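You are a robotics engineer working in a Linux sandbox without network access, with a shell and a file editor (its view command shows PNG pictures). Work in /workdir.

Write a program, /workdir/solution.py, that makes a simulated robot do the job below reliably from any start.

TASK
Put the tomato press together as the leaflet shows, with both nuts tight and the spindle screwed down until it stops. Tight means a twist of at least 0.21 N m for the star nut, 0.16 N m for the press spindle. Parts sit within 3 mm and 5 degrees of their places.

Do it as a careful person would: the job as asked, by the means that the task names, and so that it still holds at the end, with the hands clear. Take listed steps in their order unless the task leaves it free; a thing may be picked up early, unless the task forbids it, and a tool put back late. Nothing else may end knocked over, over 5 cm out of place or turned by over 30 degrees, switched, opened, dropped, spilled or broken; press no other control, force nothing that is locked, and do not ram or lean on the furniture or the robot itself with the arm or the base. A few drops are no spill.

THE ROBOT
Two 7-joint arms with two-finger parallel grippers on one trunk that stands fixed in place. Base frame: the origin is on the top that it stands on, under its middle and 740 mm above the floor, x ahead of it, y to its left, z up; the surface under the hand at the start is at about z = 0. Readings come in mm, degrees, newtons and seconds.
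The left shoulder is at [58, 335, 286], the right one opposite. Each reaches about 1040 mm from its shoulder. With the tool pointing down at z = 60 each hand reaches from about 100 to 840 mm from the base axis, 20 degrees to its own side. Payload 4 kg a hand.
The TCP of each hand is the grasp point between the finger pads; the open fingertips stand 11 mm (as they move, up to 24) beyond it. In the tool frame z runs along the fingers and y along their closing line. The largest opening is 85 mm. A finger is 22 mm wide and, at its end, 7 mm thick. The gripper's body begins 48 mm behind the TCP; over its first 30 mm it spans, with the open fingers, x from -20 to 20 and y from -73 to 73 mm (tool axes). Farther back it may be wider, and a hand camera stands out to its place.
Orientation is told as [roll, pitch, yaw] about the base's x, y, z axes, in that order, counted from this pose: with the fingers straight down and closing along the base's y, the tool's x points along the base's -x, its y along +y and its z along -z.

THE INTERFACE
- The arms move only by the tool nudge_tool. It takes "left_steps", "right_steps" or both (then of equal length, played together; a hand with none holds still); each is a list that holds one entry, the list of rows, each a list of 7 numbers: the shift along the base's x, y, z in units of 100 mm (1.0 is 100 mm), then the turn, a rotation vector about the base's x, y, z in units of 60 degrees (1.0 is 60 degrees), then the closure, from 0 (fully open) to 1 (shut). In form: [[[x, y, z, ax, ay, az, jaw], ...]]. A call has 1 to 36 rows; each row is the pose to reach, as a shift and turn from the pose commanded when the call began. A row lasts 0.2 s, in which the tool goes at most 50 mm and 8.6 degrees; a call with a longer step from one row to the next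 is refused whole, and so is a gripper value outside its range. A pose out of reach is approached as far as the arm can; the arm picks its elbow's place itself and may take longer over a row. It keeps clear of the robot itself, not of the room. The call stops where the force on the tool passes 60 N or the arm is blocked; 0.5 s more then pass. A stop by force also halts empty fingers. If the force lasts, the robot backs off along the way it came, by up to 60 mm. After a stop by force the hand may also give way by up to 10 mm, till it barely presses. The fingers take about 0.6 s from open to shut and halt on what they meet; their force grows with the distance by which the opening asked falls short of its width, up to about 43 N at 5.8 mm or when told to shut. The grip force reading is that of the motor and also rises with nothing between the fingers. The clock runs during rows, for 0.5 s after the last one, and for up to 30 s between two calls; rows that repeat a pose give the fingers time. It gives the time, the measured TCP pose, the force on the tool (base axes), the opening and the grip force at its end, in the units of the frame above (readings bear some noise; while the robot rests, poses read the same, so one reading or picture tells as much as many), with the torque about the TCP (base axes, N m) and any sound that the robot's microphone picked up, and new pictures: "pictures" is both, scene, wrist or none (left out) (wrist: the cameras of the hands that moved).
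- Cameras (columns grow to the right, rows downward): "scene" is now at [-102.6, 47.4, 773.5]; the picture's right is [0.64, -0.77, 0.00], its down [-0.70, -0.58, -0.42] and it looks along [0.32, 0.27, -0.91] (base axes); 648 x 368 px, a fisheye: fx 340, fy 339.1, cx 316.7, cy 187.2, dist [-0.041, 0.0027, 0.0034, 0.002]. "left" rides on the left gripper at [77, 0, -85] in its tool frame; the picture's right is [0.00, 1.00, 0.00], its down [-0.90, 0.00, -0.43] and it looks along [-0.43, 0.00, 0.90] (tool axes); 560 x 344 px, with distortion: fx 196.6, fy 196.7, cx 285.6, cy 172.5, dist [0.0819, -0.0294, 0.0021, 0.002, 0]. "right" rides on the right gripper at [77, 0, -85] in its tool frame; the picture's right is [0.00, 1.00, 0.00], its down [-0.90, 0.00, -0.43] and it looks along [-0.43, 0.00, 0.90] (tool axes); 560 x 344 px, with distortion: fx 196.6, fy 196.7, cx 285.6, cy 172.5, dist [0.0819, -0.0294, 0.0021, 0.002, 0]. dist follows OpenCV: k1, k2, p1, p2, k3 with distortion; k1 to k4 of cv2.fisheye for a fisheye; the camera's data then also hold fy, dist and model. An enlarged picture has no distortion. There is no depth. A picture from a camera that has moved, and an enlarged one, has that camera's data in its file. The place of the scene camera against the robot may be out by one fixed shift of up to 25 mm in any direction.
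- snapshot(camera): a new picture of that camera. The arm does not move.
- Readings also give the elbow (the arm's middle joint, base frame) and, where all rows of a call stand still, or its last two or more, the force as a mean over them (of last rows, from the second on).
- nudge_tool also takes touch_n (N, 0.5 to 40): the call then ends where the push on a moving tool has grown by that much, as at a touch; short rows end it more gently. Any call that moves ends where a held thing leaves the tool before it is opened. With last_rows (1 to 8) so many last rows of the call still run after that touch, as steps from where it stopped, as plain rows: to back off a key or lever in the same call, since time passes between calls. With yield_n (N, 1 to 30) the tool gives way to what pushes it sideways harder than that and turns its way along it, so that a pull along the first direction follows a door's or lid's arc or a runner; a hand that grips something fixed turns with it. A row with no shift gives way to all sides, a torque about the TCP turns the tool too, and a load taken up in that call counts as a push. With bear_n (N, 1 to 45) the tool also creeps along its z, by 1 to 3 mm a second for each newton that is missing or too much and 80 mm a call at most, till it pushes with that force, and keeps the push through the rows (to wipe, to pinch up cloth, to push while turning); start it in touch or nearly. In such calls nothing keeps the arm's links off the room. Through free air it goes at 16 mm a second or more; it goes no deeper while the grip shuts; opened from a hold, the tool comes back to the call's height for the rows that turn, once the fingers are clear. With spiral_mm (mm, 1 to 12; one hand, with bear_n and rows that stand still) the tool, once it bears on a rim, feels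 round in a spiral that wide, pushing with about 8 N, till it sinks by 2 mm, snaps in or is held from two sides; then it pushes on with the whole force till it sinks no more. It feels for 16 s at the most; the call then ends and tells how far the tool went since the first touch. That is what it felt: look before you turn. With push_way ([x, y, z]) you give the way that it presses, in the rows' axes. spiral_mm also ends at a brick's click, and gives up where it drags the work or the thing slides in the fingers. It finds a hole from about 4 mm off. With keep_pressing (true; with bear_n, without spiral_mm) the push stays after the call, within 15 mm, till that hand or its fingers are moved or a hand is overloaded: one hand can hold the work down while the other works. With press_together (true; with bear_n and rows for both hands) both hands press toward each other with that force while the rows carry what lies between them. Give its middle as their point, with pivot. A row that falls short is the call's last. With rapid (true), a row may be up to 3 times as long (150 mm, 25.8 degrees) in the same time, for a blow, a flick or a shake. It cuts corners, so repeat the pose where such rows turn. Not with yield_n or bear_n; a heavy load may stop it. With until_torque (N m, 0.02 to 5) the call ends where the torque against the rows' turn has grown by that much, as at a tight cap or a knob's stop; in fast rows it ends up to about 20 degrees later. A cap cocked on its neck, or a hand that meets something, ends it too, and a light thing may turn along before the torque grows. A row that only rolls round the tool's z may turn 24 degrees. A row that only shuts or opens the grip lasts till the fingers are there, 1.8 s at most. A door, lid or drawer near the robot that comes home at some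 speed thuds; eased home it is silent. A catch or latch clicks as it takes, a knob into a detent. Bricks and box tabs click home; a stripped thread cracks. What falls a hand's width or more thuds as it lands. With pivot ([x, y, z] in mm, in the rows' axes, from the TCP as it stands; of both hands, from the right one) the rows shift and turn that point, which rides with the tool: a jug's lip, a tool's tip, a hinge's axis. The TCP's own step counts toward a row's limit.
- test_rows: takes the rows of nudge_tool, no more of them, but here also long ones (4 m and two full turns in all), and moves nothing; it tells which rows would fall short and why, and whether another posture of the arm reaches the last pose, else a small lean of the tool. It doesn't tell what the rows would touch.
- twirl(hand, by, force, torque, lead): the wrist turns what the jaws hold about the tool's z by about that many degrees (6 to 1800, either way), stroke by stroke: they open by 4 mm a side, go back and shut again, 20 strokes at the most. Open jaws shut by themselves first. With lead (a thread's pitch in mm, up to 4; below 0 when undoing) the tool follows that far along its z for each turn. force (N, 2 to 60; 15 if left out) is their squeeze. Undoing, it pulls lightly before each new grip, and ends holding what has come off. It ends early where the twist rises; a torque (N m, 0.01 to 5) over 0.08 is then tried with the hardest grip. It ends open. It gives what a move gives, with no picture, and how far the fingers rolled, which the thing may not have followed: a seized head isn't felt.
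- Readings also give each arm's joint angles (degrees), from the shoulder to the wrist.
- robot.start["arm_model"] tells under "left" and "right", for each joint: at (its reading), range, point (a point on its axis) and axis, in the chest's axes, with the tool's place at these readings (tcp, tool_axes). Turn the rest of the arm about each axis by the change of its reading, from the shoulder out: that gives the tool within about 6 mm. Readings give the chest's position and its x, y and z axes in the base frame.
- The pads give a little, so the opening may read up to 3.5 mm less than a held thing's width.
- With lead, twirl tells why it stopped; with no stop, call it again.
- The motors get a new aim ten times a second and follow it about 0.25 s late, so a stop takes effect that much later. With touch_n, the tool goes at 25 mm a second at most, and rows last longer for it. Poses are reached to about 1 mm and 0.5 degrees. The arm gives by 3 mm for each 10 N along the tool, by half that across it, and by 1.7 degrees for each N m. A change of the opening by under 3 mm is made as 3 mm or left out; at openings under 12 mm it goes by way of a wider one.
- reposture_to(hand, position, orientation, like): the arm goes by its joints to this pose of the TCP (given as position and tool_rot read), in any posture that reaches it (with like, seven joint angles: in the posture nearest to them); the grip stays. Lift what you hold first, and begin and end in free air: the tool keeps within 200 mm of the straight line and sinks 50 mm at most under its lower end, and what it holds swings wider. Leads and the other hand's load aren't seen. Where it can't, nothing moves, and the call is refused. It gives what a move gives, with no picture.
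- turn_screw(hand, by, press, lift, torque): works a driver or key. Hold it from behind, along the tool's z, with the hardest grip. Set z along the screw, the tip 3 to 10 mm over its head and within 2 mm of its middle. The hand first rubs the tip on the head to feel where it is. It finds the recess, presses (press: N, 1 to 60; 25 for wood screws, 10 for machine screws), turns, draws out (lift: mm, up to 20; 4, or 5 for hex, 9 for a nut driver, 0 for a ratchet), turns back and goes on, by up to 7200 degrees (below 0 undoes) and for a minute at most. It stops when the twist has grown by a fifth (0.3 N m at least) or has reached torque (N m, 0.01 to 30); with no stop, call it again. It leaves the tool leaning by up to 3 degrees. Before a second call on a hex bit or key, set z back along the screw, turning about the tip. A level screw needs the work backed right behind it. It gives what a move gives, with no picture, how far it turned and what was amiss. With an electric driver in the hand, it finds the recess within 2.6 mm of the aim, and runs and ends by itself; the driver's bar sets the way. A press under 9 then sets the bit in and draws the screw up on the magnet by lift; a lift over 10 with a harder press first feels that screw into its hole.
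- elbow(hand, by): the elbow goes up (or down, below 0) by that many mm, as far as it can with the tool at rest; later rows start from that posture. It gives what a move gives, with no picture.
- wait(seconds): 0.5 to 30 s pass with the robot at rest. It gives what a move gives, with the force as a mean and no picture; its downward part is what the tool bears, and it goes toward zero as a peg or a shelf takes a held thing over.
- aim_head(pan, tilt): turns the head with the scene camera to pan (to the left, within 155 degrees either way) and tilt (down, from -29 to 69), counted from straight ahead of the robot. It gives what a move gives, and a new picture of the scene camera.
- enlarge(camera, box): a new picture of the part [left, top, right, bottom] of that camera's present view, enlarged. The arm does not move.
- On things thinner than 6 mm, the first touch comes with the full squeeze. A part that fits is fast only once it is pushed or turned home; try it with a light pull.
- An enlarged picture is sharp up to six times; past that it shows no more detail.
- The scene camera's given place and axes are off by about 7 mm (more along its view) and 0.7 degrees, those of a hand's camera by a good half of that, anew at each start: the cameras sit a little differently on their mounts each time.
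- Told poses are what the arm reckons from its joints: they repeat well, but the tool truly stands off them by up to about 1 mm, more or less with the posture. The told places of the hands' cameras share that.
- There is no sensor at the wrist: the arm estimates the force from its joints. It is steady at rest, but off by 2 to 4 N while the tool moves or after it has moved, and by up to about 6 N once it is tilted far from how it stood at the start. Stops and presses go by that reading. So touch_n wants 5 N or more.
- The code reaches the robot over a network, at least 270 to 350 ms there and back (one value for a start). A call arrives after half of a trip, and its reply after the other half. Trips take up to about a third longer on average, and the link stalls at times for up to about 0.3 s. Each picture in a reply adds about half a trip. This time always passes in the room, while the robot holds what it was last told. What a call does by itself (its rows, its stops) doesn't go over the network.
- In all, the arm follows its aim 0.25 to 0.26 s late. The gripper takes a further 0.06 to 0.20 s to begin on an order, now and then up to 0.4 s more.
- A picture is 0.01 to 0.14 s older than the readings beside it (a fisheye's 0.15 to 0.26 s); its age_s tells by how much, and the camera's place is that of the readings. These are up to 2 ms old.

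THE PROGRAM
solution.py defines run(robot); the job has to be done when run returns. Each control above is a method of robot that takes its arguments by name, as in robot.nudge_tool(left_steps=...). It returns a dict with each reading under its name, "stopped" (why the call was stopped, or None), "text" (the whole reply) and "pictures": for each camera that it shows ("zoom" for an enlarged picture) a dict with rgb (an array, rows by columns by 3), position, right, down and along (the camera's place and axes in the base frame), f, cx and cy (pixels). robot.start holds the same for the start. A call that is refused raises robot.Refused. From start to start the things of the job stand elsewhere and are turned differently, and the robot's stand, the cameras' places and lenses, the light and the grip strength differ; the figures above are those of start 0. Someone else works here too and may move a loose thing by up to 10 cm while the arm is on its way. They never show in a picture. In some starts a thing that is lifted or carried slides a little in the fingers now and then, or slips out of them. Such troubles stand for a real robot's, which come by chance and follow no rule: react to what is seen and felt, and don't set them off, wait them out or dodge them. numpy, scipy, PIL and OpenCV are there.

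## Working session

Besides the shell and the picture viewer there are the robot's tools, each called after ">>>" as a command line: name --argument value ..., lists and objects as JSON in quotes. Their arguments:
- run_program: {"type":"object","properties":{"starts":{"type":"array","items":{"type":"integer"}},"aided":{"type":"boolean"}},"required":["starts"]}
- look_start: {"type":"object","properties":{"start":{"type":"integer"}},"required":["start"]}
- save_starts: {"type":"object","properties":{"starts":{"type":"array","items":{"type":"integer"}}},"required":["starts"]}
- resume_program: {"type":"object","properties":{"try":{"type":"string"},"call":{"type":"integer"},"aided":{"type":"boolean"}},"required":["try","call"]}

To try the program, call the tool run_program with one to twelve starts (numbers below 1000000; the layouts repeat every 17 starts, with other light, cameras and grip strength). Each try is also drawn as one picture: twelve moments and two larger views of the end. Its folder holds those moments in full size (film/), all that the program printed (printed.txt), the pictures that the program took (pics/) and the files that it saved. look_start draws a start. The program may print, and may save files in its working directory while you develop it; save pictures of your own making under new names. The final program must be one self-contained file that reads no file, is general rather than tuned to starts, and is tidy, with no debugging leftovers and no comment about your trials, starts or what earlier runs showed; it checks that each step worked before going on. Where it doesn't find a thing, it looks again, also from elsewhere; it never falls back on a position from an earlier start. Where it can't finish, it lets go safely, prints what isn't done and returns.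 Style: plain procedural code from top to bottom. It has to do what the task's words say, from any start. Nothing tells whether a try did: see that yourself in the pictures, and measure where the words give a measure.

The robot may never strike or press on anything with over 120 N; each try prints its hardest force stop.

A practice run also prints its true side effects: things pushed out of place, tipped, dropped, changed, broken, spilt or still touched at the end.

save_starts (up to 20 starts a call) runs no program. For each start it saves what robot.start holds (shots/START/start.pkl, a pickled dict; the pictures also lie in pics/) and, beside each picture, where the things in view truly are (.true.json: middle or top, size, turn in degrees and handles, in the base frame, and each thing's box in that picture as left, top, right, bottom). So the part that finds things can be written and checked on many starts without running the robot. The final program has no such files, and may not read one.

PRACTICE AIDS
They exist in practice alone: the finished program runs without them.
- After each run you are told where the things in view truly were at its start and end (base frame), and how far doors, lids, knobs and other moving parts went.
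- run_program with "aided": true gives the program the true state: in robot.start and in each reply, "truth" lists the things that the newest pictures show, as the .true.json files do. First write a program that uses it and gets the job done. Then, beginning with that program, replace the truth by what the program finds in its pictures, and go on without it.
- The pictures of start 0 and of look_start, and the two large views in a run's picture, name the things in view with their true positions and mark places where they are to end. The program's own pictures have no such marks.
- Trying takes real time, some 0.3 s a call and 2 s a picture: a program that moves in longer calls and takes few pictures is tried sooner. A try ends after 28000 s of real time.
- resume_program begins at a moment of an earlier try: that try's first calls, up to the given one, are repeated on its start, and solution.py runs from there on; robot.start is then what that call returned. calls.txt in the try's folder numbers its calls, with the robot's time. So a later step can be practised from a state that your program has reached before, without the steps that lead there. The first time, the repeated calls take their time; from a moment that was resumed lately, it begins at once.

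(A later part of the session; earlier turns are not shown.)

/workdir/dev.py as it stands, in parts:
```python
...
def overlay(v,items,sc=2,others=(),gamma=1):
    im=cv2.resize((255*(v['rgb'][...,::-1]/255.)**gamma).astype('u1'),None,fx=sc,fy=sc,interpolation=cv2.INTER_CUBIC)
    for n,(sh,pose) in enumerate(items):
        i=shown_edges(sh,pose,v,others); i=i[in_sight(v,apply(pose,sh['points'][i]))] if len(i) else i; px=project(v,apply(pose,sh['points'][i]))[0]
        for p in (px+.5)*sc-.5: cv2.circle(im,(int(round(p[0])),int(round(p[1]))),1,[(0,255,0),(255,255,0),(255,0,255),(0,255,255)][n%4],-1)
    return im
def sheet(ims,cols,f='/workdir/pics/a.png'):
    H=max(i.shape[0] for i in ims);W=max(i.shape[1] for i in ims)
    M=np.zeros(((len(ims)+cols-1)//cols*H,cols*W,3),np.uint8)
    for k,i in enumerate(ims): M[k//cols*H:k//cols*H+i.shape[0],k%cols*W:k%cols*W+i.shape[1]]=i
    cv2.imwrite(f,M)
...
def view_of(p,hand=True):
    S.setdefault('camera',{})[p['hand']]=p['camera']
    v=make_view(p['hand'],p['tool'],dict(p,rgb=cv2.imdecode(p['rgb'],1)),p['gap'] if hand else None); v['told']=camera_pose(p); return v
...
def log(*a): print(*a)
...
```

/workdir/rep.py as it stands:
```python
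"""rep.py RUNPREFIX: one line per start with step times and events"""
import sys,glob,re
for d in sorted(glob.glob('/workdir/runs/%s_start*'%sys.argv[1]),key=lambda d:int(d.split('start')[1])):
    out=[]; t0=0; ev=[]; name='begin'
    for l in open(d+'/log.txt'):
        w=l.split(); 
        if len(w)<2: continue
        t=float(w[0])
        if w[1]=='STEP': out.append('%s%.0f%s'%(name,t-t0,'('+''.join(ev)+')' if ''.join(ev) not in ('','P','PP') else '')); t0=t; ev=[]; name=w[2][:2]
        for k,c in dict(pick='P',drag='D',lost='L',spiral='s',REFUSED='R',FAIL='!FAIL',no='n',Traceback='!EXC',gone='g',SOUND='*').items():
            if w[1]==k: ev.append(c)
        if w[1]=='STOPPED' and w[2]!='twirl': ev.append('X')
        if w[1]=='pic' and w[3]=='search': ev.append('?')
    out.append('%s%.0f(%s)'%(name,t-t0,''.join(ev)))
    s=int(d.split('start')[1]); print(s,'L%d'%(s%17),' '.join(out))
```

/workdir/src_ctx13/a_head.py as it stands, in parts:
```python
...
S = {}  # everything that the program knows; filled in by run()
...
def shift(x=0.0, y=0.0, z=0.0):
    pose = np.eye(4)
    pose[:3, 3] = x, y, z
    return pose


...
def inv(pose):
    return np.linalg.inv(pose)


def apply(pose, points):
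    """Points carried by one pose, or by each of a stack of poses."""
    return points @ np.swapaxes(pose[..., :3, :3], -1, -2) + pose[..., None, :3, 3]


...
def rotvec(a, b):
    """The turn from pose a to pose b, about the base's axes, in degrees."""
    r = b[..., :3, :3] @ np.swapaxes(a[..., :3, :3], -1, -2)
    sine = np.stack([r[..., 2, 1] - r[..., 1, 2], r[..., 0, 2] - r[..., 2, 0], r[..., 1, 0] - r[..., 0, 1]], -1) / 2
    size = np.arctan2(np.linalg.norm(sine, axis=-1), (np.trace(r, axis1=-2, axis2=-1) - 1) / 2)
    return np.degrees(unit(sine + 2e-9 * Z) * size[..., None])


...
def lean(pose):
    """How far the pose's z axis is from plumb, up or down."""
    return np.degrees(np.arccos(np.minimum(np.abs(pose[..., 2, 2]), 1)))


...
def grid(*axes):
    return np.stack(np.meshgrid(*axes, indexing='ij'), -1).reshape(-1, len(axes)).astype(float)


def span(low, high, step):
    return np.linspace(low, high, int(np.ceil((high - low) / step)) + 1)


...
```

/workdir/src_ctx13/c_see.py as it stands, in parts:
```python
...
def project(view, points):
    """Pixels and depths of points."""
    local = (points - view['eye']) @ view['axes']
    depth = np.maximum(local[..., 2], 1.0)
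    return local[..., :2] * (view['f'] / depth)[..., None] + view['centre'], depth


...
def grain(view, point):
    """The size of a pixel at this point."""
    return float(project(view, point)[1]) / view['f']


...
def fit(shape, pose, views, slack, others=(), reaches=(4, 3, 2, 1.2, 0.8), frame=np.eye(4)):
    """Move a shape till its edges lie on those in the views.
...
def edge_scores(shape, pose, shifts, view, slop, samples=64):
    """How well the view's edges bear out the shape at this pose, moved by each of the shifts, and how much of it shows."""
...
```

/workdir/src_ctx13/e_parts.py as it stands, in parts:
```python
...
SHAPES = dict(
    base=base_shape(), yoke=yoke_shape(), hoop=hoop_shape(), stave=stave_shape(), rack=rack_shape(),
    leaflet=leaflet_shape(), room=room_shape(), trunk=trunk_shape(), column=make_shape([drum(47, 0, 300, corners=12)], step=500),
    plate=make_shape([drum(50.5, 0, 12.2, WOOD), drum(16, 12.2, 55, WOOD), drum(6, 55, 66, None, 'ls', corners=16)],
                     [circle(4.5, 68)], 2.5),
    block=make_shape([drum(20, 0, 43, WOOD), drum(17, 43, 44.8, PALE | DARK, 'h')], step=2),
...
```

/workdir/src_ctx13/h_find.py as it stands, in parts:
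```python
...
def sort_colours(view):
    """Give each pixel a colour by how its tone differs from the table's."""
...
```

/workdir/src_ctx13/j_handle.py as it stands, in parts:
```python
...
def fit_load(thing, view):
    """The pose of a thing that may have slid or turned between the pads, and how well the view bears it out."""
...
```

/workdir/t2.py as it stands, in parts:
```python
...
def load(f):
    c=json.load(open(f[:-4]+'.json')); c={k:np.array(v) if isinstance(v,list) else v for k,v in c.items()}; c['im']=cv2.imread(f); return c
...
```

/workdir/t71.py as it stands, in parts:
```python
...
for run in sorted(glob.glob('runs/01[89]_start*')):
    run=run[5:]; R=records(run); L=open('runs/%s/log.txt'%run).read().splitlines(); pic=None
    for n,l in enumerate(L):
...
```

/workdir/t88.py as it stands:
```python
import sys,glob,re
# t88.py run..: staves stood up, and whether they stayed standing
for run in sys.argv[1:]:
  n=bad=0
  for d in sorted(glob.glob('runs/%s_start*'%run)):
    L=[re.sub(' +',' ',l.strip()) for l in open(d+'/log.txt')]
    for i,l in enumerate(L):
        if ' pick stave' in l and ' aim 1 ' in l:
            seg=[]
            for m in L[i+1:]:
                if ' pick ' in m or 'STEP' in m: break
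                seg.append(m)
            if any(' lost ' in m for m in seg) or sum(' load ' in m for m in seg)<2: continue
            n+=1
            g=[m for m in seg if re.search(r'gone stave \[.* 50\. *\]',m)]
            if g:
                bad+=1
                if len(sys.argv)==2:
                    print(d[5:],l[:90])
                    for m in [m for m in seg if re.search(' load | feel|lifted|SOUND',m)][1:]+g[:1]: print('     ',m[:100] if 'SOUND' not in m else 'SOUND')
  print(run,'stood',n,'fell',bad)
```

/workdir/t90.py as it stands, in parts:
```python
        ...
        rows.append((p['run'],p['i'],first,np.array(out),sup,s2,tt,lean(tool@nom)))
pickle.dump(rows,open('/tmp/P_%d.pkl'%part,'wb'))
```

```bash
cd /workdir; cat runs/025_start*/printed.txt | sort | uniq -c; python3 rep.py 025 | cut -c1-420; python3 t88.py 025 | cut -c1-140
```

```text
130 L11 begin46 pl50 bl31 st86 st122(PgPP) st89(PPP) st61 st74 st101(PPP) st89 st117(PLPP) st86 st85(DPP) ho61 yo29 nu233 nu226 sp222(PP)
131 L12 begin52 pl47 bl34 st84 st98(P*gPP) st175(PgP*gPP) st67 st80 st64 st83(PPP) st82 st148(PPPP) st63 ho57 yo33 nu277 nu229 sp219(PP)
132 L13 begin50 pl79(gPXLP) bl32 st71 st82 st61 st88(PPP) st77(PPP) st82(PPP) st85(PPP) st134(PPXLPP) st65 st70 ho30 yo62 nu265 nu225 sp224(PP)
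133 L14 begin54 pl50 bl32 st125(gPP) st96 st67 st105(PPP) st85 st137(PPP) st146(PPP) st104(PPP) st123(P*gPP) st124(DPgP) ho56 yo45(PXs) nu259 nu232 sp222(PP)
134 L15 begin57 pl71 bl78 st90 st72 st109(gPgP) st70 st131(PPgP) st161(PgP*gPgP) st134(gPgPP) st92 st79 st137(PPP) ho28(gP) yo30 nu272 nu226 sp171(P)
135 L16 begin57 pl51 bl82 st36 st46 st61 st72 st109(PPP) st69(PgP) st147(PPX*LPP) st87(PPgP) st138(PPP) st92 ho74(g?????PP) yo48(Ps) nu270 nu223 sp218(PP)
136 L0 begin49 pl77 bl34 st32 st77 st78 st62 st94(PPP) st66 st56 st59 st71 st132(DDDPP) ho51(PgP) yo56 nu223 nu230 sp217(PP)
137 L1 begin48 pl73 bl30 st43 st36 st103 st114 st101(PPP) st98(PPP) st79 st133(PPP) st105(PPP) st153(PPP) ho27 yo58(gPXsXsXs) nu274(PPP) nu226 sp211(PP)
138 L2 begin58 pl77(gP) bl69 st34 st88 st71 st111(PPP) st83(PPP) st74 st63 st63 st79 st61 ho59 yo30 nu233 nu222 sp246(PPP)
139 L3 begin57 pl101 bl26 st40 st83 st114(PPP) st64(gPP) st68 st84(PPP) st131(PgPP) st78 st125(PPPP) st91(DPP) ho28 yo26 nu256 nu231 sp207(PP)
140 L4 begin54 pl115 bl99(PgP) st35 st75 st82 st158(PPPP) st80 st80(PgP) st65 st148(PPP) st90 st112(PPP) ho80 yo28 nu219 nu222 sp212(PP)
141 L5 begin58 pl51 bl31 st120(PXLPP) st106(PgP) st66 st77 st74 st111(PPP) st56 st96(PPP) st63 st116(PPPP) ho29 yo81(PXLP) nu232 nu235 sp215(PP)
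025_start130 224 pick stave left [5.00e-01 7.05e+02 5.00e+00] aim 1 lean 33.0 open 43
      231 lifted 32.1 [ 1. -1.3 -0.5] [0.29, 0.13, -0.32]
      237 load stave [0.4 0. 0.1] [-0.2 -0.2 0.2] support 0.94
      240 load stave [-0.3 0.1 0.5] [ 0.1 -0.2 -0.1] support 0.89
      244 feel [0.2 0. 0.8] [0.3 0.7 3. ]
      252 gone stave [ 86.1 766.9 50. ] shown 1.00 own 0.33 bare 0.56
025_start131 229 pick stave left [102.9 657.3 5. ] aim 1 lean 33.0 open 43
      236 lifted 32.0 [ 0.1 -1.3 -2.1] [0.19, 0.08, -0.32]
      240 load stave [-0.1 -0. 0.7] [0. 0.9 0.1] support 0.96
      243 load stave [-1.2 -0. 0.4] [-0.1 1. 0.1] support 0.89
      247 feel stopped in row 2 [-0.5 0.6 2.4] [ 0.1 2.8 -1.1]
      SOUND
      254 gone stave [112.4 694.7 50. ] shown 1.00 own 0.00 bare 1.00
025_start131 343 pick stave left [ 99.6 813.8 5. ] aim 1 lean 33.0 open 43
      349 lifted 32.0 [ 0.9 0. -1.1] [-0.14, -0.07, -0.15]
      353 load stave [ 0. 0. -0.4] [ 0.2 -0.3 -0.3] support 0.86
      356 load stave [ 3.1 -0.1 -1.8] [ 0. -2.6 0.1] support 0.86
      359 feel [-0.7 0.4 1.5] [ 0. -1.2 5.3]
      367 gone stave [ 86.1 766.9 50. ] shown 1.00 own 0.22 bare 0.67
025_start131 374 pick stave left [ 33.4 757.9 5. ] aim 1 lean 33.0 open 43
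      381 lifted 32.0 [-0.5 -0.3 -0.9] [0.15, -0.15, -0.26]
      385 load stave [-3.3 -0.2 2.8] [0.2 3.3 0.2] support 0.85
      388 load stave [ 0.3 0. -0. ] [ 0.1 -0.4 -0.2] support 0.84
      392 feel stopped in row 3 [ 0.3 -0.3 2.6] [ 0. 1.3 -1.5]
      SOUND
      400 gone stave [112.4 694.7 50. ] shown 1.00 own 0.00 bare 0.78
025_start133 1008 pick stave left [ 271.8 1132.9 5. ] aim 1 lean 44.0 open 43
      1015 lifted 31.8 [1.5 0.8 0.4] [-0.21, 0.04, 0.16]
      1019 load stave [ 1.8 0. -1.1] [ 0.2 -0.9 -0. ] support 0.77
      1022 load stave [ 1.2 -0. -0.8] [ 0.2 -1.3 0.1] support 0.95
      1026 feel stopped in row 3 [-0.1 -0.9 2.4] [0. 0.6 2. ]
      SOUND
      1033 gone stave [112.4 694.7 50. ] shown 1.00 own 0.00 bare 0.78
025_start134 726 pick stave left [564.5 398.1 5. ] aim 1 lean 33.0 open 43
      733 lifted 31.9 [ 1.4 1.8 -1.2] [-0.31, -0.16, 0.27]
      737 load stave [1.5 0.1 1.6] [-0.1 -1.1 -0. ] support 0.99
      740 load stave [ 1.2 -0. -0.4] [ 0.1 -1.3 0.2] support 0.96
      744 feel [0.4 0.7 2.4] [-0.7 2. 5.4]
      SOUND
      751 gone stave [532.3 330. 50. ] shown 1.00 own 0.00 bare 1.00
025_start141 275 pick stave left [ 82.1 636.1 5. ] aim 1 lean 33.0 open 43
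      281 lifted 31.9 [ 0.1 -1.1 -2.8] [0.29, -0.3, -0.02]
      285 load stave [-0.6 0.1 -1.6] [-0.2 -0.2 0.1] support 0.78
      289 load stave [ 0. 0. -1.3] [-0.2 0.1 0. ] support 0.72
      292 feel stopped in row 2 [-0.4 -0.1 5. ] [-0.2 -1.8 0.6]
      305 gone stave [ 94.9 662. 50. ] shown 1.00 own 0.67 bare 0.00
025 stood 118 fell 7
```

```bash
cd /workdir && cat t84.py; for s in 131 133 134; do grep -n "pic .* check_load" runs/025_start$s/log.txt | awk '{print $2, $4}' | tr '\n' ';' | cut -c1-900; echo; done
```

```text
from dev import *
# t84.py make : collect check_load chains of runs 021-023 into loads2/NN.pkl
os.makedirs('loads2',exist_ok=True)
for d in sorted(glob.glob('runs/024_*')):
    run=d[5:]; out=[]
    for i,p in enumerate(records(run)):
        if p['tag']=='check_load':
            th=[t for t in p['things'] if t.get('hand')==p['hand']]
            if th: out.append(dict(p,i=i,run=run,things=th))
    pickle.dump(out,open('loads2/%s.pkl'%run,'wb')); print(run,len(out),end='; ')
pic check_load;pic check_load;pic check_load;pic check_load;pic check_load;pic check_load;pic check_load;pic check_load;pic check_load;pic check_load;pic check_load;pic check_load;pic check_load;pic check_load;pic check_load;pic check_load;pic check_load;pic check_load;pic check_load;pic check_load;pic check_load;pic check_load;pic check_load;pic check_load;pic check_load;pic check_load;pic check_load;pic check_load;pic check_load;pic check_load;pic check_load;pic check_load;pic check_load;pic check_load;pic check_load;pic check_load;pic check_load;pic check_load;pic check_load;pic check_load;pic check_load;pic check_load;pic check_load;pic check_load;pic check_load;pic check_load;pic check_load;pic check_load;pic check_load;pic check_load;pic check_load;pic check_load;pic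 check_load;pic check_load;pic check_load;pic check_load;pic check_load;pic check_load;pic check_load;pic check_load;

pic check_load;pic check_load;pic check_load;pic check_load;pic check_load;pic check_load;pic check_load;pic check_load;pic check_load;pic check_load;pic check_load;pic check_load;pic check_load;pic check_load;pic check_load;pic check_load;pic check_load;pic check_load;pic check_load;pic check_load;pic check_load;pic check_load;pic check_load;pic check_load;pic check_load;pic check_load;pic check_load;pic check_load;pic check_load;pic check_load;pic check_load;pic check_load;pic check_load;pic check_load;pic check_load;pic check_load;pic check_load;pic check_load;pic check_load;pic check_load;pic check_load;pic check_load;pic check_load;pic check_load;pic check_load;pic check_load;pic check_load;pic check_load;pic check_load;pic check_load;pic check_load;pic check_load;pic check_load;pic check_load;pic check_load;pic check_load;pic check_load;pic check_load;pic check_load;pic check_load;

pic check_load;pic check_load;pic check_load;pic check_load;pic check_load;pic check_load;pic check_load;pic check_load;pic check_load;pic check_load;pic check_load;pic check_load;pic check_load;pic check_load;pic check_load;pic check_load;pic check_load;pic check_load;pic check_load;pic check_load;pic check_load;pic check_load;pic check_load;pic check_load;pic check_load;pic check_load;pic check_load;pic check_load;pic check_load;pic check_load;pic check_load;pic check_load;pic check_load;pic check_load;pic check_load;pic check_load;pic check_load;pic check_load;pic check_load;pic check_load;pic check_load;pic check_load;pic check_load;pic check_load;pic check_load;pic check_load;pic check_load;pic check_load;pic check_load;pic check_load;pic check_load;pic check_load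;pic check_load;pic check_load;pic check_load;pic check_load;pic check_load;pic check_load;pic check_load;pic check_load;
```

```bash
cd /workdir && sed -i 's/runs\/024_/runs\/025_/' t84.py && python3 t84.py >/dev/null; cat > t91.py <<'EOF'
from dev import *
# t91.py RUN_start t0 ... : first two load pictures after time t0, overlay of the prior (cyan?) and the fit
ims=[]
for a in sys.argv[1:]:
    run,t0=a.split(':'); 
    L=[l.split() for l in open('runs/%s/log.txt'%run) if ' check_load' in l]
    idx=[int(l[2]) for l in L if float(l[0])>float(t0)][:2]
    P={p['i']:p for p in pickle.load(open('loads2/%s.pkl'%run,'rb'))}
    for i in idx:
        p=P[i]; th=dict(p['things'][0]); S['table']=p['table']; v=view_of(p); sort_colours(v)
        pose,sup=fit_load(th,v)
        items=[(SHAPES[th['kind']],v['tool']@th['grip']),(SHAPES[th['kind']],pose)]
        im=overlay(v,items if os.environ.get('OV') else [],3)
        px=project(v,apply(pose,SHAPES[th['kind']]['corners']))[0]*3
        x0=int(px[:,0].mean())-220; im=im[:,max(x0,0):x0+440]
        cv2.putText(im,'%s %d'%(run[-3:],i),(5,25),0,.8,(255,255,255),2); ims.append(im)
sheet(ims,4)
EOF
python3 t91.py 025_start131:343 025_start134:726
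```

```text
(no output)
```

View /workdir/pics/a.png

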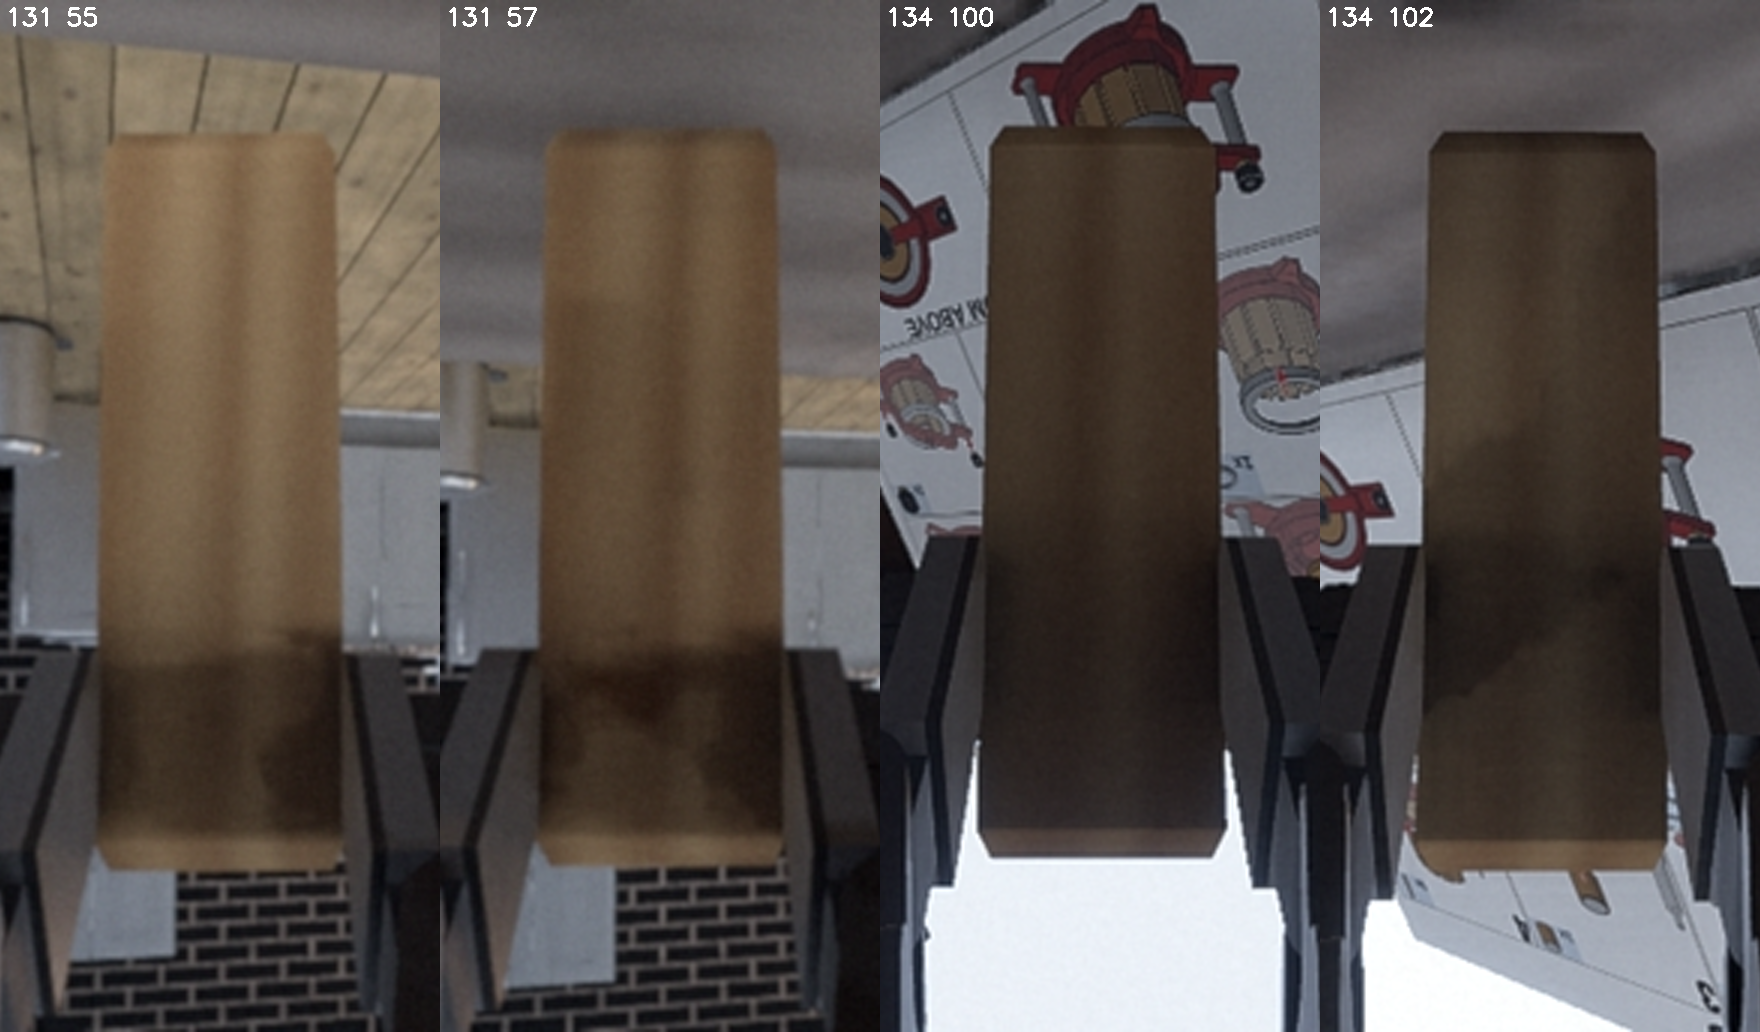

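```bash
cd /workdir && cat src/b_shape.py | sed -n 1,155p; grep -n "stave" src/e_parts.py
```

```text
# ---------------------------------------------------------------- shapes

TABLE, WOOD, BROWN, RED, DARK, PALE, OTHER = 1, 2, 4, 8, 16, 32, 64  # the colours that pictures are sorted into


def loft(low, high, round_=False, colour=None, edges='lsh'):
    """A convex solid between two polygons; edges names those that show: low, side, high."""
    low, high = np.array(low, float), np.array(high, float)
    middle = (low.mean(0) + high.mean(0)) / 2
    normals = np.cross(np.roll(high, -1, 0) - low, high - np.roll(low, -1, 0))
    caps = [np.cross(p - p.mean(0), np.roll(p, -1, 0) - p.mean(0)).sum(0) for p in (low, high)]
    normals, anchors = unit(np.vstack([normals, caps])), np.vstack([low, low[0], high[0]])
    normals *= np.sign(((anchors - middle) * normals).sum(1))[:, None]
    corners, offsets = np.vstack([low, high]), (normals * anchors).sum(1)
    return dict(low=low, high=high, normals=normals, offsets=offsets, planes=np.c_[normals, offsets].astype(np.float32),
                middle=middle, radius=np.linalg.norm(corners - middle, axis=1).max(), round=round_, colour=colour, edges=edges,
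                box=np.array([corners.min(0), corners.max(0)], np.float32)[..., None])


def oblong(x0, x1, y0, y1, z):
    return np.array([[x0, y0, z], [x1, y0, z], [x1, y1, z], [x0, y1, z]], float)


def cuboid(x0, x1, y0, y1, z0, z1, colour=None, edges='lsh'):
    return loft(oblong(x0, x1, y0, y1, z0), oblong(x0, x1, y0, y1, z1), False, colour, edges)


def drum(radius, z0, z1, colour=None, edges='lsh', x=0.0, corners=32):
    return loft(ring(radius, z0, corners) + x * X, ring(radius, z1, corners) + x * X, True, colour, edges)


def slab(profile, half_width, colour=None, edges='lsh'):
    """A solid with this outline in the x-z plane."""
    return loft(*[[(x, y, z) for x, z in profile] for y in (-half_width, half_width)], False, colour, edges)


def lobed(radius, depth, lobes, z):
    outline = ring(1.0, 0.0, 8 * lobes)
    return outline * (radius - depth * (1 - np.cos(np.arange(8 * lobes) * np.pi / 4)) / 2)[:, None] + z * Z


def inside(solid, points, margin=0.0):
    return (points @ solid['normals'].T - solid['offsets']).max(-1) < margin


def skin(solids, step):
    """Points all over these solids, about a step apart."""
    points = []
    for solid in solids:
        low, high = solid['low'], solid['high']
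        outlines = [low + part * (high - low) for part in span(0, 1, step / np.linalg.norm(high - low, axis=1).max())]
        for cap in (low, high):
            size = np.linalg.norm(cap - cap.mean(0), axis=1).mean()
            outlines += [cap + part * (cap.mean(0) - cap) for part in span(0, 1, 1.3 * step / size)[1:]]
        dense = np.vstack([low, high] + [a + span(0, 1, step / (np.linalg.norm(b - a) + 1e-6))[:, None] * (b - a)
                                         for outline in outlines for a, b in zip(outline, np.roll(outline, -1, 0))])
        points.append(dense[np.unique(np.round(dense / (0.8 * step)), axis=0, return_index=True)[1]])
    points = np.vstack(points)
    return points[~np.any([inside(solid, points, -0.5) for solid in solids], 0)]


def face_spots(solid):
    """Points on a solid's faces, well within their edges, each with its normal and colour."""
    low, high, normals = solid['low'], solid['high'], solid['normals']
    faces = [([low[i - 1], low[i], high[i], high[i - 1]], normals[:-2][i - 1]) for i in range(0, len(low), 3 if solid['round'] else 1)]
    spots = []
    for cap, normal in ((low, normals[-2]), (high, normals[-1])):
        if len(cap) == 4:
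            faces.append((cap, normal))
        else:
            spots += [(0.65 * corner + 0.35 * cap.mean(0), normal) for corner in cap[::1 + len(cap) // 16]]
    for (a, b, c, d), normal in faces:
        counts = [int(np.clip(np.linalg.norm(side) / 14, 1, 7)) for side in (b - a, d - a)]
        for u, v in grid(*[(np.arange(count) + 0.5) / count for count in counts]):
            spots.append(((1 - v) * (a + u * (b - a)) + v * (d + u * (c - d)), normal))
    return [(point, normal, solid['colour']) for point, normal in spots]


def make_shape(solids, lines=(), step=4.0, spots=(), most=999):
    """Solids with sample points on their edges.

    A line is a polygon with its face's normal, or with two if it shows only in outline; spots are (points, normal, colour).
    """
    segments, spots = [], [(point, normal, colour) for points, normal, colour in spots for point in points]
    for solid in solids:
        low, high, normals = solid['low'], solid['high'], solid['normals']
        for i in range(len(low)):
            j = (i + 1) % len(low)
            for kind, a, b, other in (('l', low[i], low[j], -2), ('h', high[i], high[j], -1), ('s', low[j], high[j], j)):
                if kind in solid['edges']:
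                    segments.append((a, b, normals[i], normals[other], kind == 's' and solid['round']))
        spots += [spot for spot in face_spots(solid) if spot[2] and not any(inside(other, spot[0] + spot[1]) for other in solids)]
    for polygon, *normals in lines:
        segments += [(a, b, normals[0], normals[-1], len(normals) > 1) for a, b in zip(polygon[:-1], polygon[1:])]
    rows = []
    for a, b, first, second, outline_only in segments:
        count = int(np.clip(round(np.linalg.norm(b - a) / step), 1, most))
        rows += [np.r_[a + (b - a) * (k + 0.5) / count, unit(b - a), first, second, outline_only] for k in range(count)]
    rows = np.array(rows).reshape(-1, 13)
    corners = np.vstack([solid[k] for solid in solids for k in ('low', 'high')])
    return dict(solids=solids, points=rows[:, :3], along=rows[:, 3:6], first=rows[:, 6:9], second=rows[:, 9:12],
                outline_only=rows[:, 12] > 0, corners=corners, middle=(corners.min(0) + corners.max(0)) / 2,
                radius=np.ptp(corners, axis=0).max() / 2, spots=np.array([spot[0] for spot in spots]),
                spot_normals=np.array([spot[1] for spot in spots]), spot_colours=np.array([spot[2] for spot in spots], np.uint8))


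def closed(polygon):
    return np.vstack([polygon, polygon[:1]])


def hidden(solids, pose, eye, points):
    """Which of the points these solids, at this pose, hide from the eye."""
    back = inv(pose)
    eye = apply(back, eye[None])[0]
    rays = apply(back, points) - eye
    ways = unit(rays)
    result = np.zeros(len(points), bool)
    for solid in solids:
        to_middle = solid['middle'] - eye
        near = np.flatnonzero(~result & (np.square(ways @ to_middle) > to_middle @ to_middle - solid['radius'] ** 2))
        if len(near):
            slope = rays[near] @ solid['normals'].T
            cut = (solid['offsets'] - 0.25 - solid['normals'] @ eye) / np.where(np.abs(slope) < 1e-9, 1e-9, slope)
            enter = np.where(slope < 0, cut, 0).max(1)
            result[near] = enter < np.where(slope >= 0, cut, 1).min(1).clip(max=1)
    return result


def fingertip(opening):
    """How far the fingertips stand beyond the TCP at this opening."""
    return np.sqrt(57.15 ** 2 - (opening / 2 - 5.3) ** 2) - 32.4


def hand_solids(opening, link_width=20):
    """Two pads with their backs, two links, the palm, then the body and what is mounted on it."""
    half, tip = opening / 2, fingertip(opening)
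    knee = -64 - 27 * opening / 85
    link = [(half + 1, tip - 39), (half + 15, tip - 39), (half + 33, tip - 49), (max(70, half + 30), knee), (55, -98), (7, -89)]
    pads, links = [], []
    for side in (1, -1):
        pads += [cuboid(-11, 11, side * half, side * (half + 7), tip - 37.5, tip),
                 cuboid(-11, 11, side * (half + 7), side * (half + 13.5), tip - 42, tip - 6.5)]
        links.append(loft(*[[(x, side * y, z) for y, z in link] for x in (-link_width, link_width)]))
    return pads + links + [cuboid(-20, 20, -25, 25, -100, -46), drum(40, -230, -98, corners=12),
                           cuboid(-56, -30, -15, 15, -123, -83), cuboid(35, 99, -15, 15, -120, -78),
                           cuboid(30, 86, -46, 46, -162, -122)]


@functools.cache
def hand_points(opening):
    """Points on the hand, and the room that each needs around it."""
    solids = hand_solids(opening)
    groups = [skin(solids[:4], 8.5), skin(solids[4:7], 18), skin(solids[7:], 30)]
    return np.vstack(groups), np.repeat([0.0, 2.0, 5.0], [len(group) for group in groups])
51:def stave_shape():
109:    base=base_shape(), yoke=yoke_shape(), hoop=hoop_shape(), stave=stave_shape(), rack=rack_shape(),
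133:             stave=(WOOD, (0, 0, 0), 180))
136:RESTS = dict(spindle=[(LYING, 0), (0, 4)], yoke=[(0, 0), (86, 0), (-86, 0)], stave=[(90, 0), (90, 12), (90, 26), (0, 0)])
138:TOPPLED = dict(plate=[0, 129], block=[0, 90, 180], stave=[0, 90, 180], hoop=[0], yoke=[0, 86], nut=[0, 54, 90, 180], spindle=[LYING, 180])
140:COUNTS = dict(base=1, yoke=1, rack=1, plate=1, hoop=1, block=1, holder=1, spindle=1, nut=2, stave=10)
145:ENTRY = dict(plate=23, block=13, stave=23, hoop=12, yoke=24, nut=3, spindle=3)  # how far over its seat a part first meets the press
152:    if kind == 'stave':
```

```bash
cd /workdir && cat src/e_parts.py
```

```text
# ---------------------------------------------------------------- the things

FLOOR = 18.0  # the inside of the base, above the table
POCKET = 61.2  # from the base's middle to that of a pocket
POST = 135.0  # from the base's middle to a post
POST_TOP = 88.2
TABLE_DEPTH = 814.0
STRETCH = 1300.0  # the length of table, from the wall, that the press's parts are laid out on


def circle(radius, z, corners=16, x=0.0):
    return closed(ring(radius, z, corners) + x * X), Z


def base_shape():
    """x runs along the posts and the spout points along -y."""
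    solids = [drum(92, 0, 32, None, '', corners=24), drum(72, 32, 42, None, '', corners=10),
              cuboid(-20, 20, -114, -88, 0, 31, None, '')]
    lines = [(ring(radius, 32.3, 24, -75)[:-1], Z) for radius in (92.3, 87.7)] + [circle(73.7, 42.5, 10)]
    for k in range(10):
        outer, tab = np.array([[67.5, -18, 42.5], [67.5, 18, 42.5]]), closed(oblong(52, 54.9, -13.2, 13.2, 42.4))
        lines += [(apply(turn(Z, 18 + 36 * k), polygon), Z) for polygon in (outer, tab)]
    for side in (1, -1):
        solids += [cuboid(side * 92, side * 151, -22.4, 22.4, 0, 13.6, None, 'h'),
                   drum(9, 13.6, POST_TOP, None, 'sh', side * POST, 16), drum(3.9, POST_TOP, 112.1, None, 'sh', side * POST, 12)]
        lines.append((np.array([[side * 23.3, -87, 32.3], [side * 9.5, -113, 32.3]]), Z))
    tops = np.vstack([ring(80, 32.5, 16), ring(35, 42.5, 8), grid([-140, -110, 110, 140], [-14, 14], [14])])
    return make_shape(solids, lines, spots=[(tops, Z, RED)])


def yoke_shape():
    solids, lines = [drum(15.8, 39, 64, RED, corners=24)], [circle(7.7, 64)]
    for side in (1, -1):
        solids += [cuboid(side * 96, side * 150, -13.1, 13.1, 0, 11.8, RED),
                   slab([(side * x, z) for x, z in ((84, 0), (98, 0), (88, 49), (78, 55.5), (78, 40))], 11.3, RED),
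                   slab([(side * x, z) for x, z in ((10, 40), (78, 40), (78, 55.5), (10, 59.8))], 11.3, RED, 'lh')]
        lines.append(circle(4.3, 11.8, 12, side * POST))
    return make_shape(solids, lines, 3)


def hoop_shape():
    """Segments of a ring; only the round edges show."""
    outer, inner = closed(ring(74.3, 0, 24)), closed(ring(55.5, 0, 24))
    sections = [np.array([a + 12 * Z, b, b + 16 * Z, a + 16 * Z]) for a, b in zip(inner, outer)]
    shape = make_shape([drum(74, 0, 16, corners=48)], [circle(55.5, 16, 48)], spots=[(ring(65, 16, 20), Z, PALE | DARK)])
    return dict(shape, solids=[loft(a, b) for a, b in zip(sections[:-1], sections[1:])])


def stave_shape():
    """x runs across its width and z along its length. The ends are tapered, from shoulders that show only faintly."""
    body = cuboid(-16, 16, -5, 5, -46, 46, WOOD, 's')
    ends = [loft(oblong(-16, 16, -5, 5, side * 46), oblong(-14.2, 14.2, -3.2, 3.2, side * 50), edges='sh') for side in (1, -1)]
    lines = []
    for end in ends:
        for (a, b), flat, taper in zip(zip(end['low'], np.roll(end['low'], -1, 0)), body['normals'], end['normals']):
            lines += [(np.array([a, b]), flat, taper), (np.array([0.64 * a + 0.36 * b, 0.36 * a + 0.64 * b]), flat)]
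    spots = [(grid([-8, 0, 8], [0], [50 * side]), side * Z, WOOD) for side in (1, -1)]
    return dict(make_shape([body] + ends, lines, 1.0, spots, 22), solids=[cuboid(-15.9, 15.9, -4.9, 4.9, -48, 48)])


def rack_shape():
    slots = [(closed(oblong(x - 17.2, x + 17.2, y - 6, y + 6, 26)), Z) for x, y in grid(span(-96, 96, 48), [-30, 30])]
    return make_shape([cuboid(-121.7, 121.7, -48, 48, 0, 26, BROWN)], slots)


def leaflet_shape():
    """The board leans back along x from its front edge."""
    board = np.array([[0, -210, 1], [0, 210, 1], [143, 210, 265], [143, -210, 265.0]])
    margin = np.array([[143 * part, y, 265 * part] for part, y in grid([0.06, 0.35, 0.65, 0.94], [-195, -105, 0, 105, 195])])
    return make_shape([slab([(-3, 0), (195, 0), (146, 280)], 213, None, '')], [(closed(board), Z)], 8, [(margin, Z, PALE | DARK)])


def room_shape():
    """From the table's rear corner at the wall: x runs to the railing and y into the wall."""
    outline = oblong(0, TABLE_DEPTH, -1900, 0, 0)[[0, 3, 2, 1]]
    wall, railing = cuboid(-1500, 1500, 0, 900, -100, 2000, None, ''), cuboid(TABLE_DEPTH + 15, TABLE_DEPTH + 200, -3000, 0, -100, 320, None, '')
    return make_shape([wall, railing], [(outline + 0.5 * Z, Z)], 20)


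def trunk_shape():
    mast = loft(oblong(-45, 25, -18, 18, 110), oblong(-190, -50, -25, 25, 850))
    return make_shape([drum(54, 0, 85, corners=16), cuboid(-125, 72, -33, 33, 80, 115), mast], step=500)


def knob_shape():
    low, shoulder, top = lobed(27, 2.7, 6, 58), lobed(27, 2.7, 6, 70.7), lobed(24.3, 2.45, 6, 74)
    solids = [drum(6.6, 1.5, 58, None, 's', corners=24), loft(low, shoulder, True, None, 'ls'), loft(shoulder, top, True, None, 'lh')]
    return make_shape(solids, [(closed(ring(6.0, 0, 72)), Z)], 1.6)


def star_shape():
    solids = [drum(9, 0, 8, None, 'ls', corners=16), drum(13.5, 8.2, 22, None, ''), loft(lobed(15, 1.4, 8, 8.2), lobed(15, 1.4, 8, 22), True)]
    return make_shape(solids, [circle(4, 22)], 1.0)


def finger_marks():
    """Edges of the open gripper that its own camera sees."""
    marks = [[[11, 44, 6], [11, 44, -26.5], [11, 49.1, -26.5], [11, 49.1, 7.3], [11, 44, 7.3]],
             [[-11, 42.6, 6], [-11, 42.6, -20]], [[7, 42.6, 11.1], [-6, 42.6, 11.1]],
             [[11, 0, -51], [11, 7.8, -48.9], [11, 15.1, -48.9], [11, 15.1, -51.4]],
             closed(ring(1.33, 0, 8))[:, [2, 0, 1]] + [11, 33.7, -53.5]]
    return make_shape([cuboid(-1, 1, -1, 1, -200, -199, None, '')],
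                      [(np.array(mark, float) * [1, side, 1], X) for mark in marks for side in (1, -1)], 1.5)


SHAPES = dict(
    base=base_shape(), yoke=yoke_shape(), hoop=hoop_shape(), stave=stave_shape(), rack=rack_shape(),
    leaflet=leaflet_shape(), room=room_shape(), trunk=trunk_shape(), column=make_shape([drum(47, 0, 300, corners=12)], step=500),
    plate=make_shape([drum(50.5, 0, 12.2, WOOD), drum(16, 12.2, 55, WOOD), drum(6, 55, 66, None, 'ls', corners=16)],
                     [circle(4.5, 68)], 2.5),
    block=make_shape([drum(20, 0, 43, WOOD), drum(17, 43, 44.8, PALE | DARK, 'h')], step=2),
    holder=make_shape([drum(30, 0, 35, BROWN)], [circle(7.5, 35)], 3),
    nut=make_shape([drum(9, 0, 8, None, 'ls', corners=16), drum(9.7, 6.8, 8, None, '', corners=16), drum(14.3, 8, 22, DARK)],
                   [circle(3.9, 22, 12), (circle(4.4, 0, 12)[0], -Z)], 1.5,
                   [(ring(6.8, 0, 6), -Z, WOOD | BROWN | OTHER), (ring(12, 8, 8), -Z, DARK)]),
    spindle=make_shape([drum(6, 0, 50, None, 'ls', corners=16), drum(10, 50, 57.4, None, '', corners=12),
                        drum(25.7, 57.4, 71.4, DARK), drum(23, 71.4, 74, DARK, 'h')], step=2))
LOBED = dict(spindle=knob_shape(), nut=star_shape())  # with their lobes, which tell when they are held close to the camera


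def resting(kind, rotation, support=0.0):
    """The pose of a thing so turned, with its middle over the origin and its lowest point at the support's height."""
    middle = apply(rotation, SHAPES[kind]['middle'][None])[0]
    return shift(-middle[0], -middle[1], support - apply(rotation, SHAPES[kind]['corners'])[:, 2].min()) @ rotation


# for each kind: a colour that it shows at a point, and the turn after which it looks the same
SIGNS = dict(base=(RED, (80, 0, 32), 360), yoke=(RED, (40, 0, 55), 180), rack=(BROWN, (0, 0, 26), 180),
             plate=(WOOD, (0, 0, 12), 0), hoop=(PALE | DARK, (65, 0, 16), 0), block=(WOOD | PALE, (0, 0, 30), 0),
             holder=(BROWN, (17, 0, 35), 0), spindle=(DARK, (0, 0, 64), 360), nut=(DARK, (0, 0, 15), 0),
             stave=(WOOD, (0, 0, 0), 180))
# the ways a kind may rest, if not just upright on the table: its tilt about x and the height of its support
LYING = 71.6
RESTS = dict(spindle=[(LYING, 0), (0, 4)], yoke=[(0, 0), (86, 0), (-86, 0)], stave=[(90, 0), (90, 12), (90, 26), (0, 0)])
# the tilts at which a part may come to rest on the bare table after a fall
TOPPLED = dict(plate=[0, 129], block=[0, 90, 180], stave=[0, 90, 180], hoop=[0], yoke=[0, 86], nut=[0, 54, 90, 180], spindle=[LYING, 180])
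ROUND = ('plate', 'block', 'hoop', 'holder', 'nut', 'spindle')
COUNTS = dict(base=1, yoke=1, rack=1, plate=1, hoop=1, block=1, holder=1, spindle=1, nut=2, stave=10)

MAP_SIZE = 420  # the table's map, in cells of 5 mm
CELLS = grid(np.arange(MAP_SIZE) * 5 - 700, np.arange(MAP_SIZE) * 5 - 700, [0])

ENTRY = dict(plate=23, block=13, stave=23, hoop=12, yoke=24, nut=3, spindle=3)  # how far over its seat a part first meets the press
# the thread's pitch, the twist (N m) that leaves it safely tight, the part's height in the end and that of the fingertips that turn it
THREADS = dict(nut=dict(pitch=1.25, torque=0.32, end=POST_TOP + 12, tips=110), spindle=dict(pitch=4.0, torque=0.26, end=FLOOR + 107.5, tips=180))


def seats_for(kind, place=0):
    """The poses, in the base's frame, that a part may have in the press; place tells which pocket or post."""
    if kind == 'stave':
        return np.array([turn(Z, 18 + 36 * place) @ shift(POCKET, 0, FLOOR + 50) @ turn(Z, yaw) @ turn(X, tilt)
                         for yaw, tilt in grid([90, 270], [0, 180])])
    x, z = dict(plate=(0, FLOOR), block=(0, FLOOR + 57), hoop=(0, FLOOR + 86), yoke=(0, POST_TOP),
                nut=(POST * (1 - 2 * place), 109), spindle=(0, POST_TOP + 62))[kind]
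    return np.array([shift(x, 0, z) @ turn(Z, yaw) for yaw in range(0, 360, 180 if kind == 'yoke' else 15)])
```

```bash
cd /workdir && cat > t92.py <<'EOF'
from dev import *
np.set_printoptions(precision=2,suppress=True,linewidth=200)
part=int(sys.argv[1]); rows=[]
def variants(v):
    rgb=v['rgb'].astype(np.float32)
    yield v['tone']
    yield rgb/np.float32(rgb[100:240,240:320].mean()*1.7)
    lin=(rgb/255)**2.2
    yield lin/np.float32(lin[100:240,240:320].mean()*3.7)
for f in sorted(glob.glob('loads2/02[45]*.pkl'))[part::2]:
    last=None
    for p in pickle.load(open(f,'rb')):
        th=dict(p['things'][0]); S['table']=p['table']
        if th['kind']!='stave' or th['width']<20: last=None; continue
        first=last is None or not np.array_equal(last['origin'],th['origin'])
        if first: nom=th['grip']
        last=th; th['grip']=nom
        v=view_of(p); tool=v['tool']
        if lean(tool@nom)>20: continue
        slides=grid(span(-6,6,1),[0],span(-6,8,1))
        sc=edge_scores(SHAPES['stave'],tool@nom,slides@tool[:3,:3].T,v,1/grain(v,tool[:3,3]),200)[0]-0.004*np.linalg.norm(slides,axis=1)
        g0=shift(*tool[:3,:3]@slides[sc.argmax()])@tool@nom
        out=[]
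        for tone in variants(v):
            g=g0; w=dict(v,tone=tone)
            for k in range(3):
                g,s2=fit(SHAPES['stave'],g,[w],[3,0.4,3,1,4,1],reaches=(1.4,1.0,0.6,0.4),frame=inv(g)@tool)
            out.append(np.r_[rotvec(np.eye(4),inv(tool)@g@inv(nom))[1],(inv(tool)@g@inv(nom))[[0,2],3],s2])
        rows.append((p['run'],p['i'],first,np.array(out)))
pickle.dump(rows,open('/tmp/P_%d.pkl'%part,'wb'))
EOF
time (python3 t92.py 0 & python3 t92.py 1; wait); cat > tt.py <<'EOF'
import pickle,numpy as np
np.set_printoptions(precision=2,suppress=True,linewidth=200)
R=sum((pickle.load(open('/tmp/P_%d.pkl'%k,'rb')) for k in (0,1)),[])
O=np.array([r[3] for r in R]); print(O.shape); print(np.percentile(O[:,:,0],[2,10,25,50,75,90,98],axis=0).T, O[:,:,3].mean(0))
D=np.array([b[3]-a[3] for a,b in zip(R[:-1],R[1:]) if not b[2]]); print(np.percentile(abs(D[:,:,0]),[50,75,90,98],axis=0).T)
for run in sorted({r[0] for r in R}):
    Q=np.array([r[3][:,0] for r in R if r[0]==run]); print(run[4:],Q.mean(0),Q.std(0))
EOF
python3 tt.py
```

```text
(460, 3, 4)
[[-1.07 -0.58 -0.28 -0.01  0.37  0.96  1.72]
 [-1.08 -0.55 -0.28 -0.02  0.32  0.83  1.6 ]
 [-1.   -0.56 -0.3  -0.04  0.29  0.83  1.51]] [0.95 0.96 0.96]
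[[0.05 0.36 0.82 1.37]
 [0.04 0.28 0.62 1.13]
 [0.03 0.32 0.68 1.15]]
start118 [-0.48 -0.45 -0.44] [1.07 1.12 1.14]
start119 [-0.13 -0.14 -0.11] [0.52 0.36 0.37]
start120 [-0.02 -0.08 -0.01] [0.47 0.37 0.35]
start121 [0.24 0.32 0.35] [0.51 0.55 0.55]
start122 [0.87 0.86 0.85] [0.48 0.47 0.46]
start123 [0.02 0.04 0.07] [0.39 0.43 0.47]
start124 [ 0.02  0.02 -0.02] [0.35 0.27 0.36]
start125 [-0.05 -0.09 -0.15] [0.56 0.49 0.51]
start126 [ 0.06 -0.08 -0.24] [0.62 0.48 0.35]
start127 [0.02 0.01 0.01] [0.35 0.37 0.4 ]
start128 [0.23 0.16 0.11] [0.29 0.25 0.27]
start129 [-0.1  -0.1  -0.12] [0.19 0.19 0.19]
start130 [0.02 0.17 0.28] [0.74 0.79 0.84]
start131 [ 0.14 -0.1  -0.24] [1.05 0.76 0.6 ]
start132 [0.41 0.4  0.34] [1.51 1.51 1.41]
start133 [ 0.05 -0.03 -0.07] [0.79 0.54 0.38]
start134 [-0.79 -0.82 -0.81] [0.51 0.4  0.32]
start135 [0.66 0.6  0.62] [0.64 0.55 0.56]
start136 [0.21 0.34 0.43] [0.55 0.61 0.65]
start137 [0.21 0.16 0.13] [0.17 0.15 0.14]
start138 [0.09 0.16 0.22] [0.35 0.37 0.4 ]
start139 [0.43 0.39 0.34] [0.65 0.55 0.48]
start140 [-0.12 -0.22 -0.25] [0.51 0.4  0.41]
start141 [-0.04 -0.06  0.04] [0.67 0.64 0.58]
real	0m22.885s
user	0m42.812s
sys	0m0.314s
```

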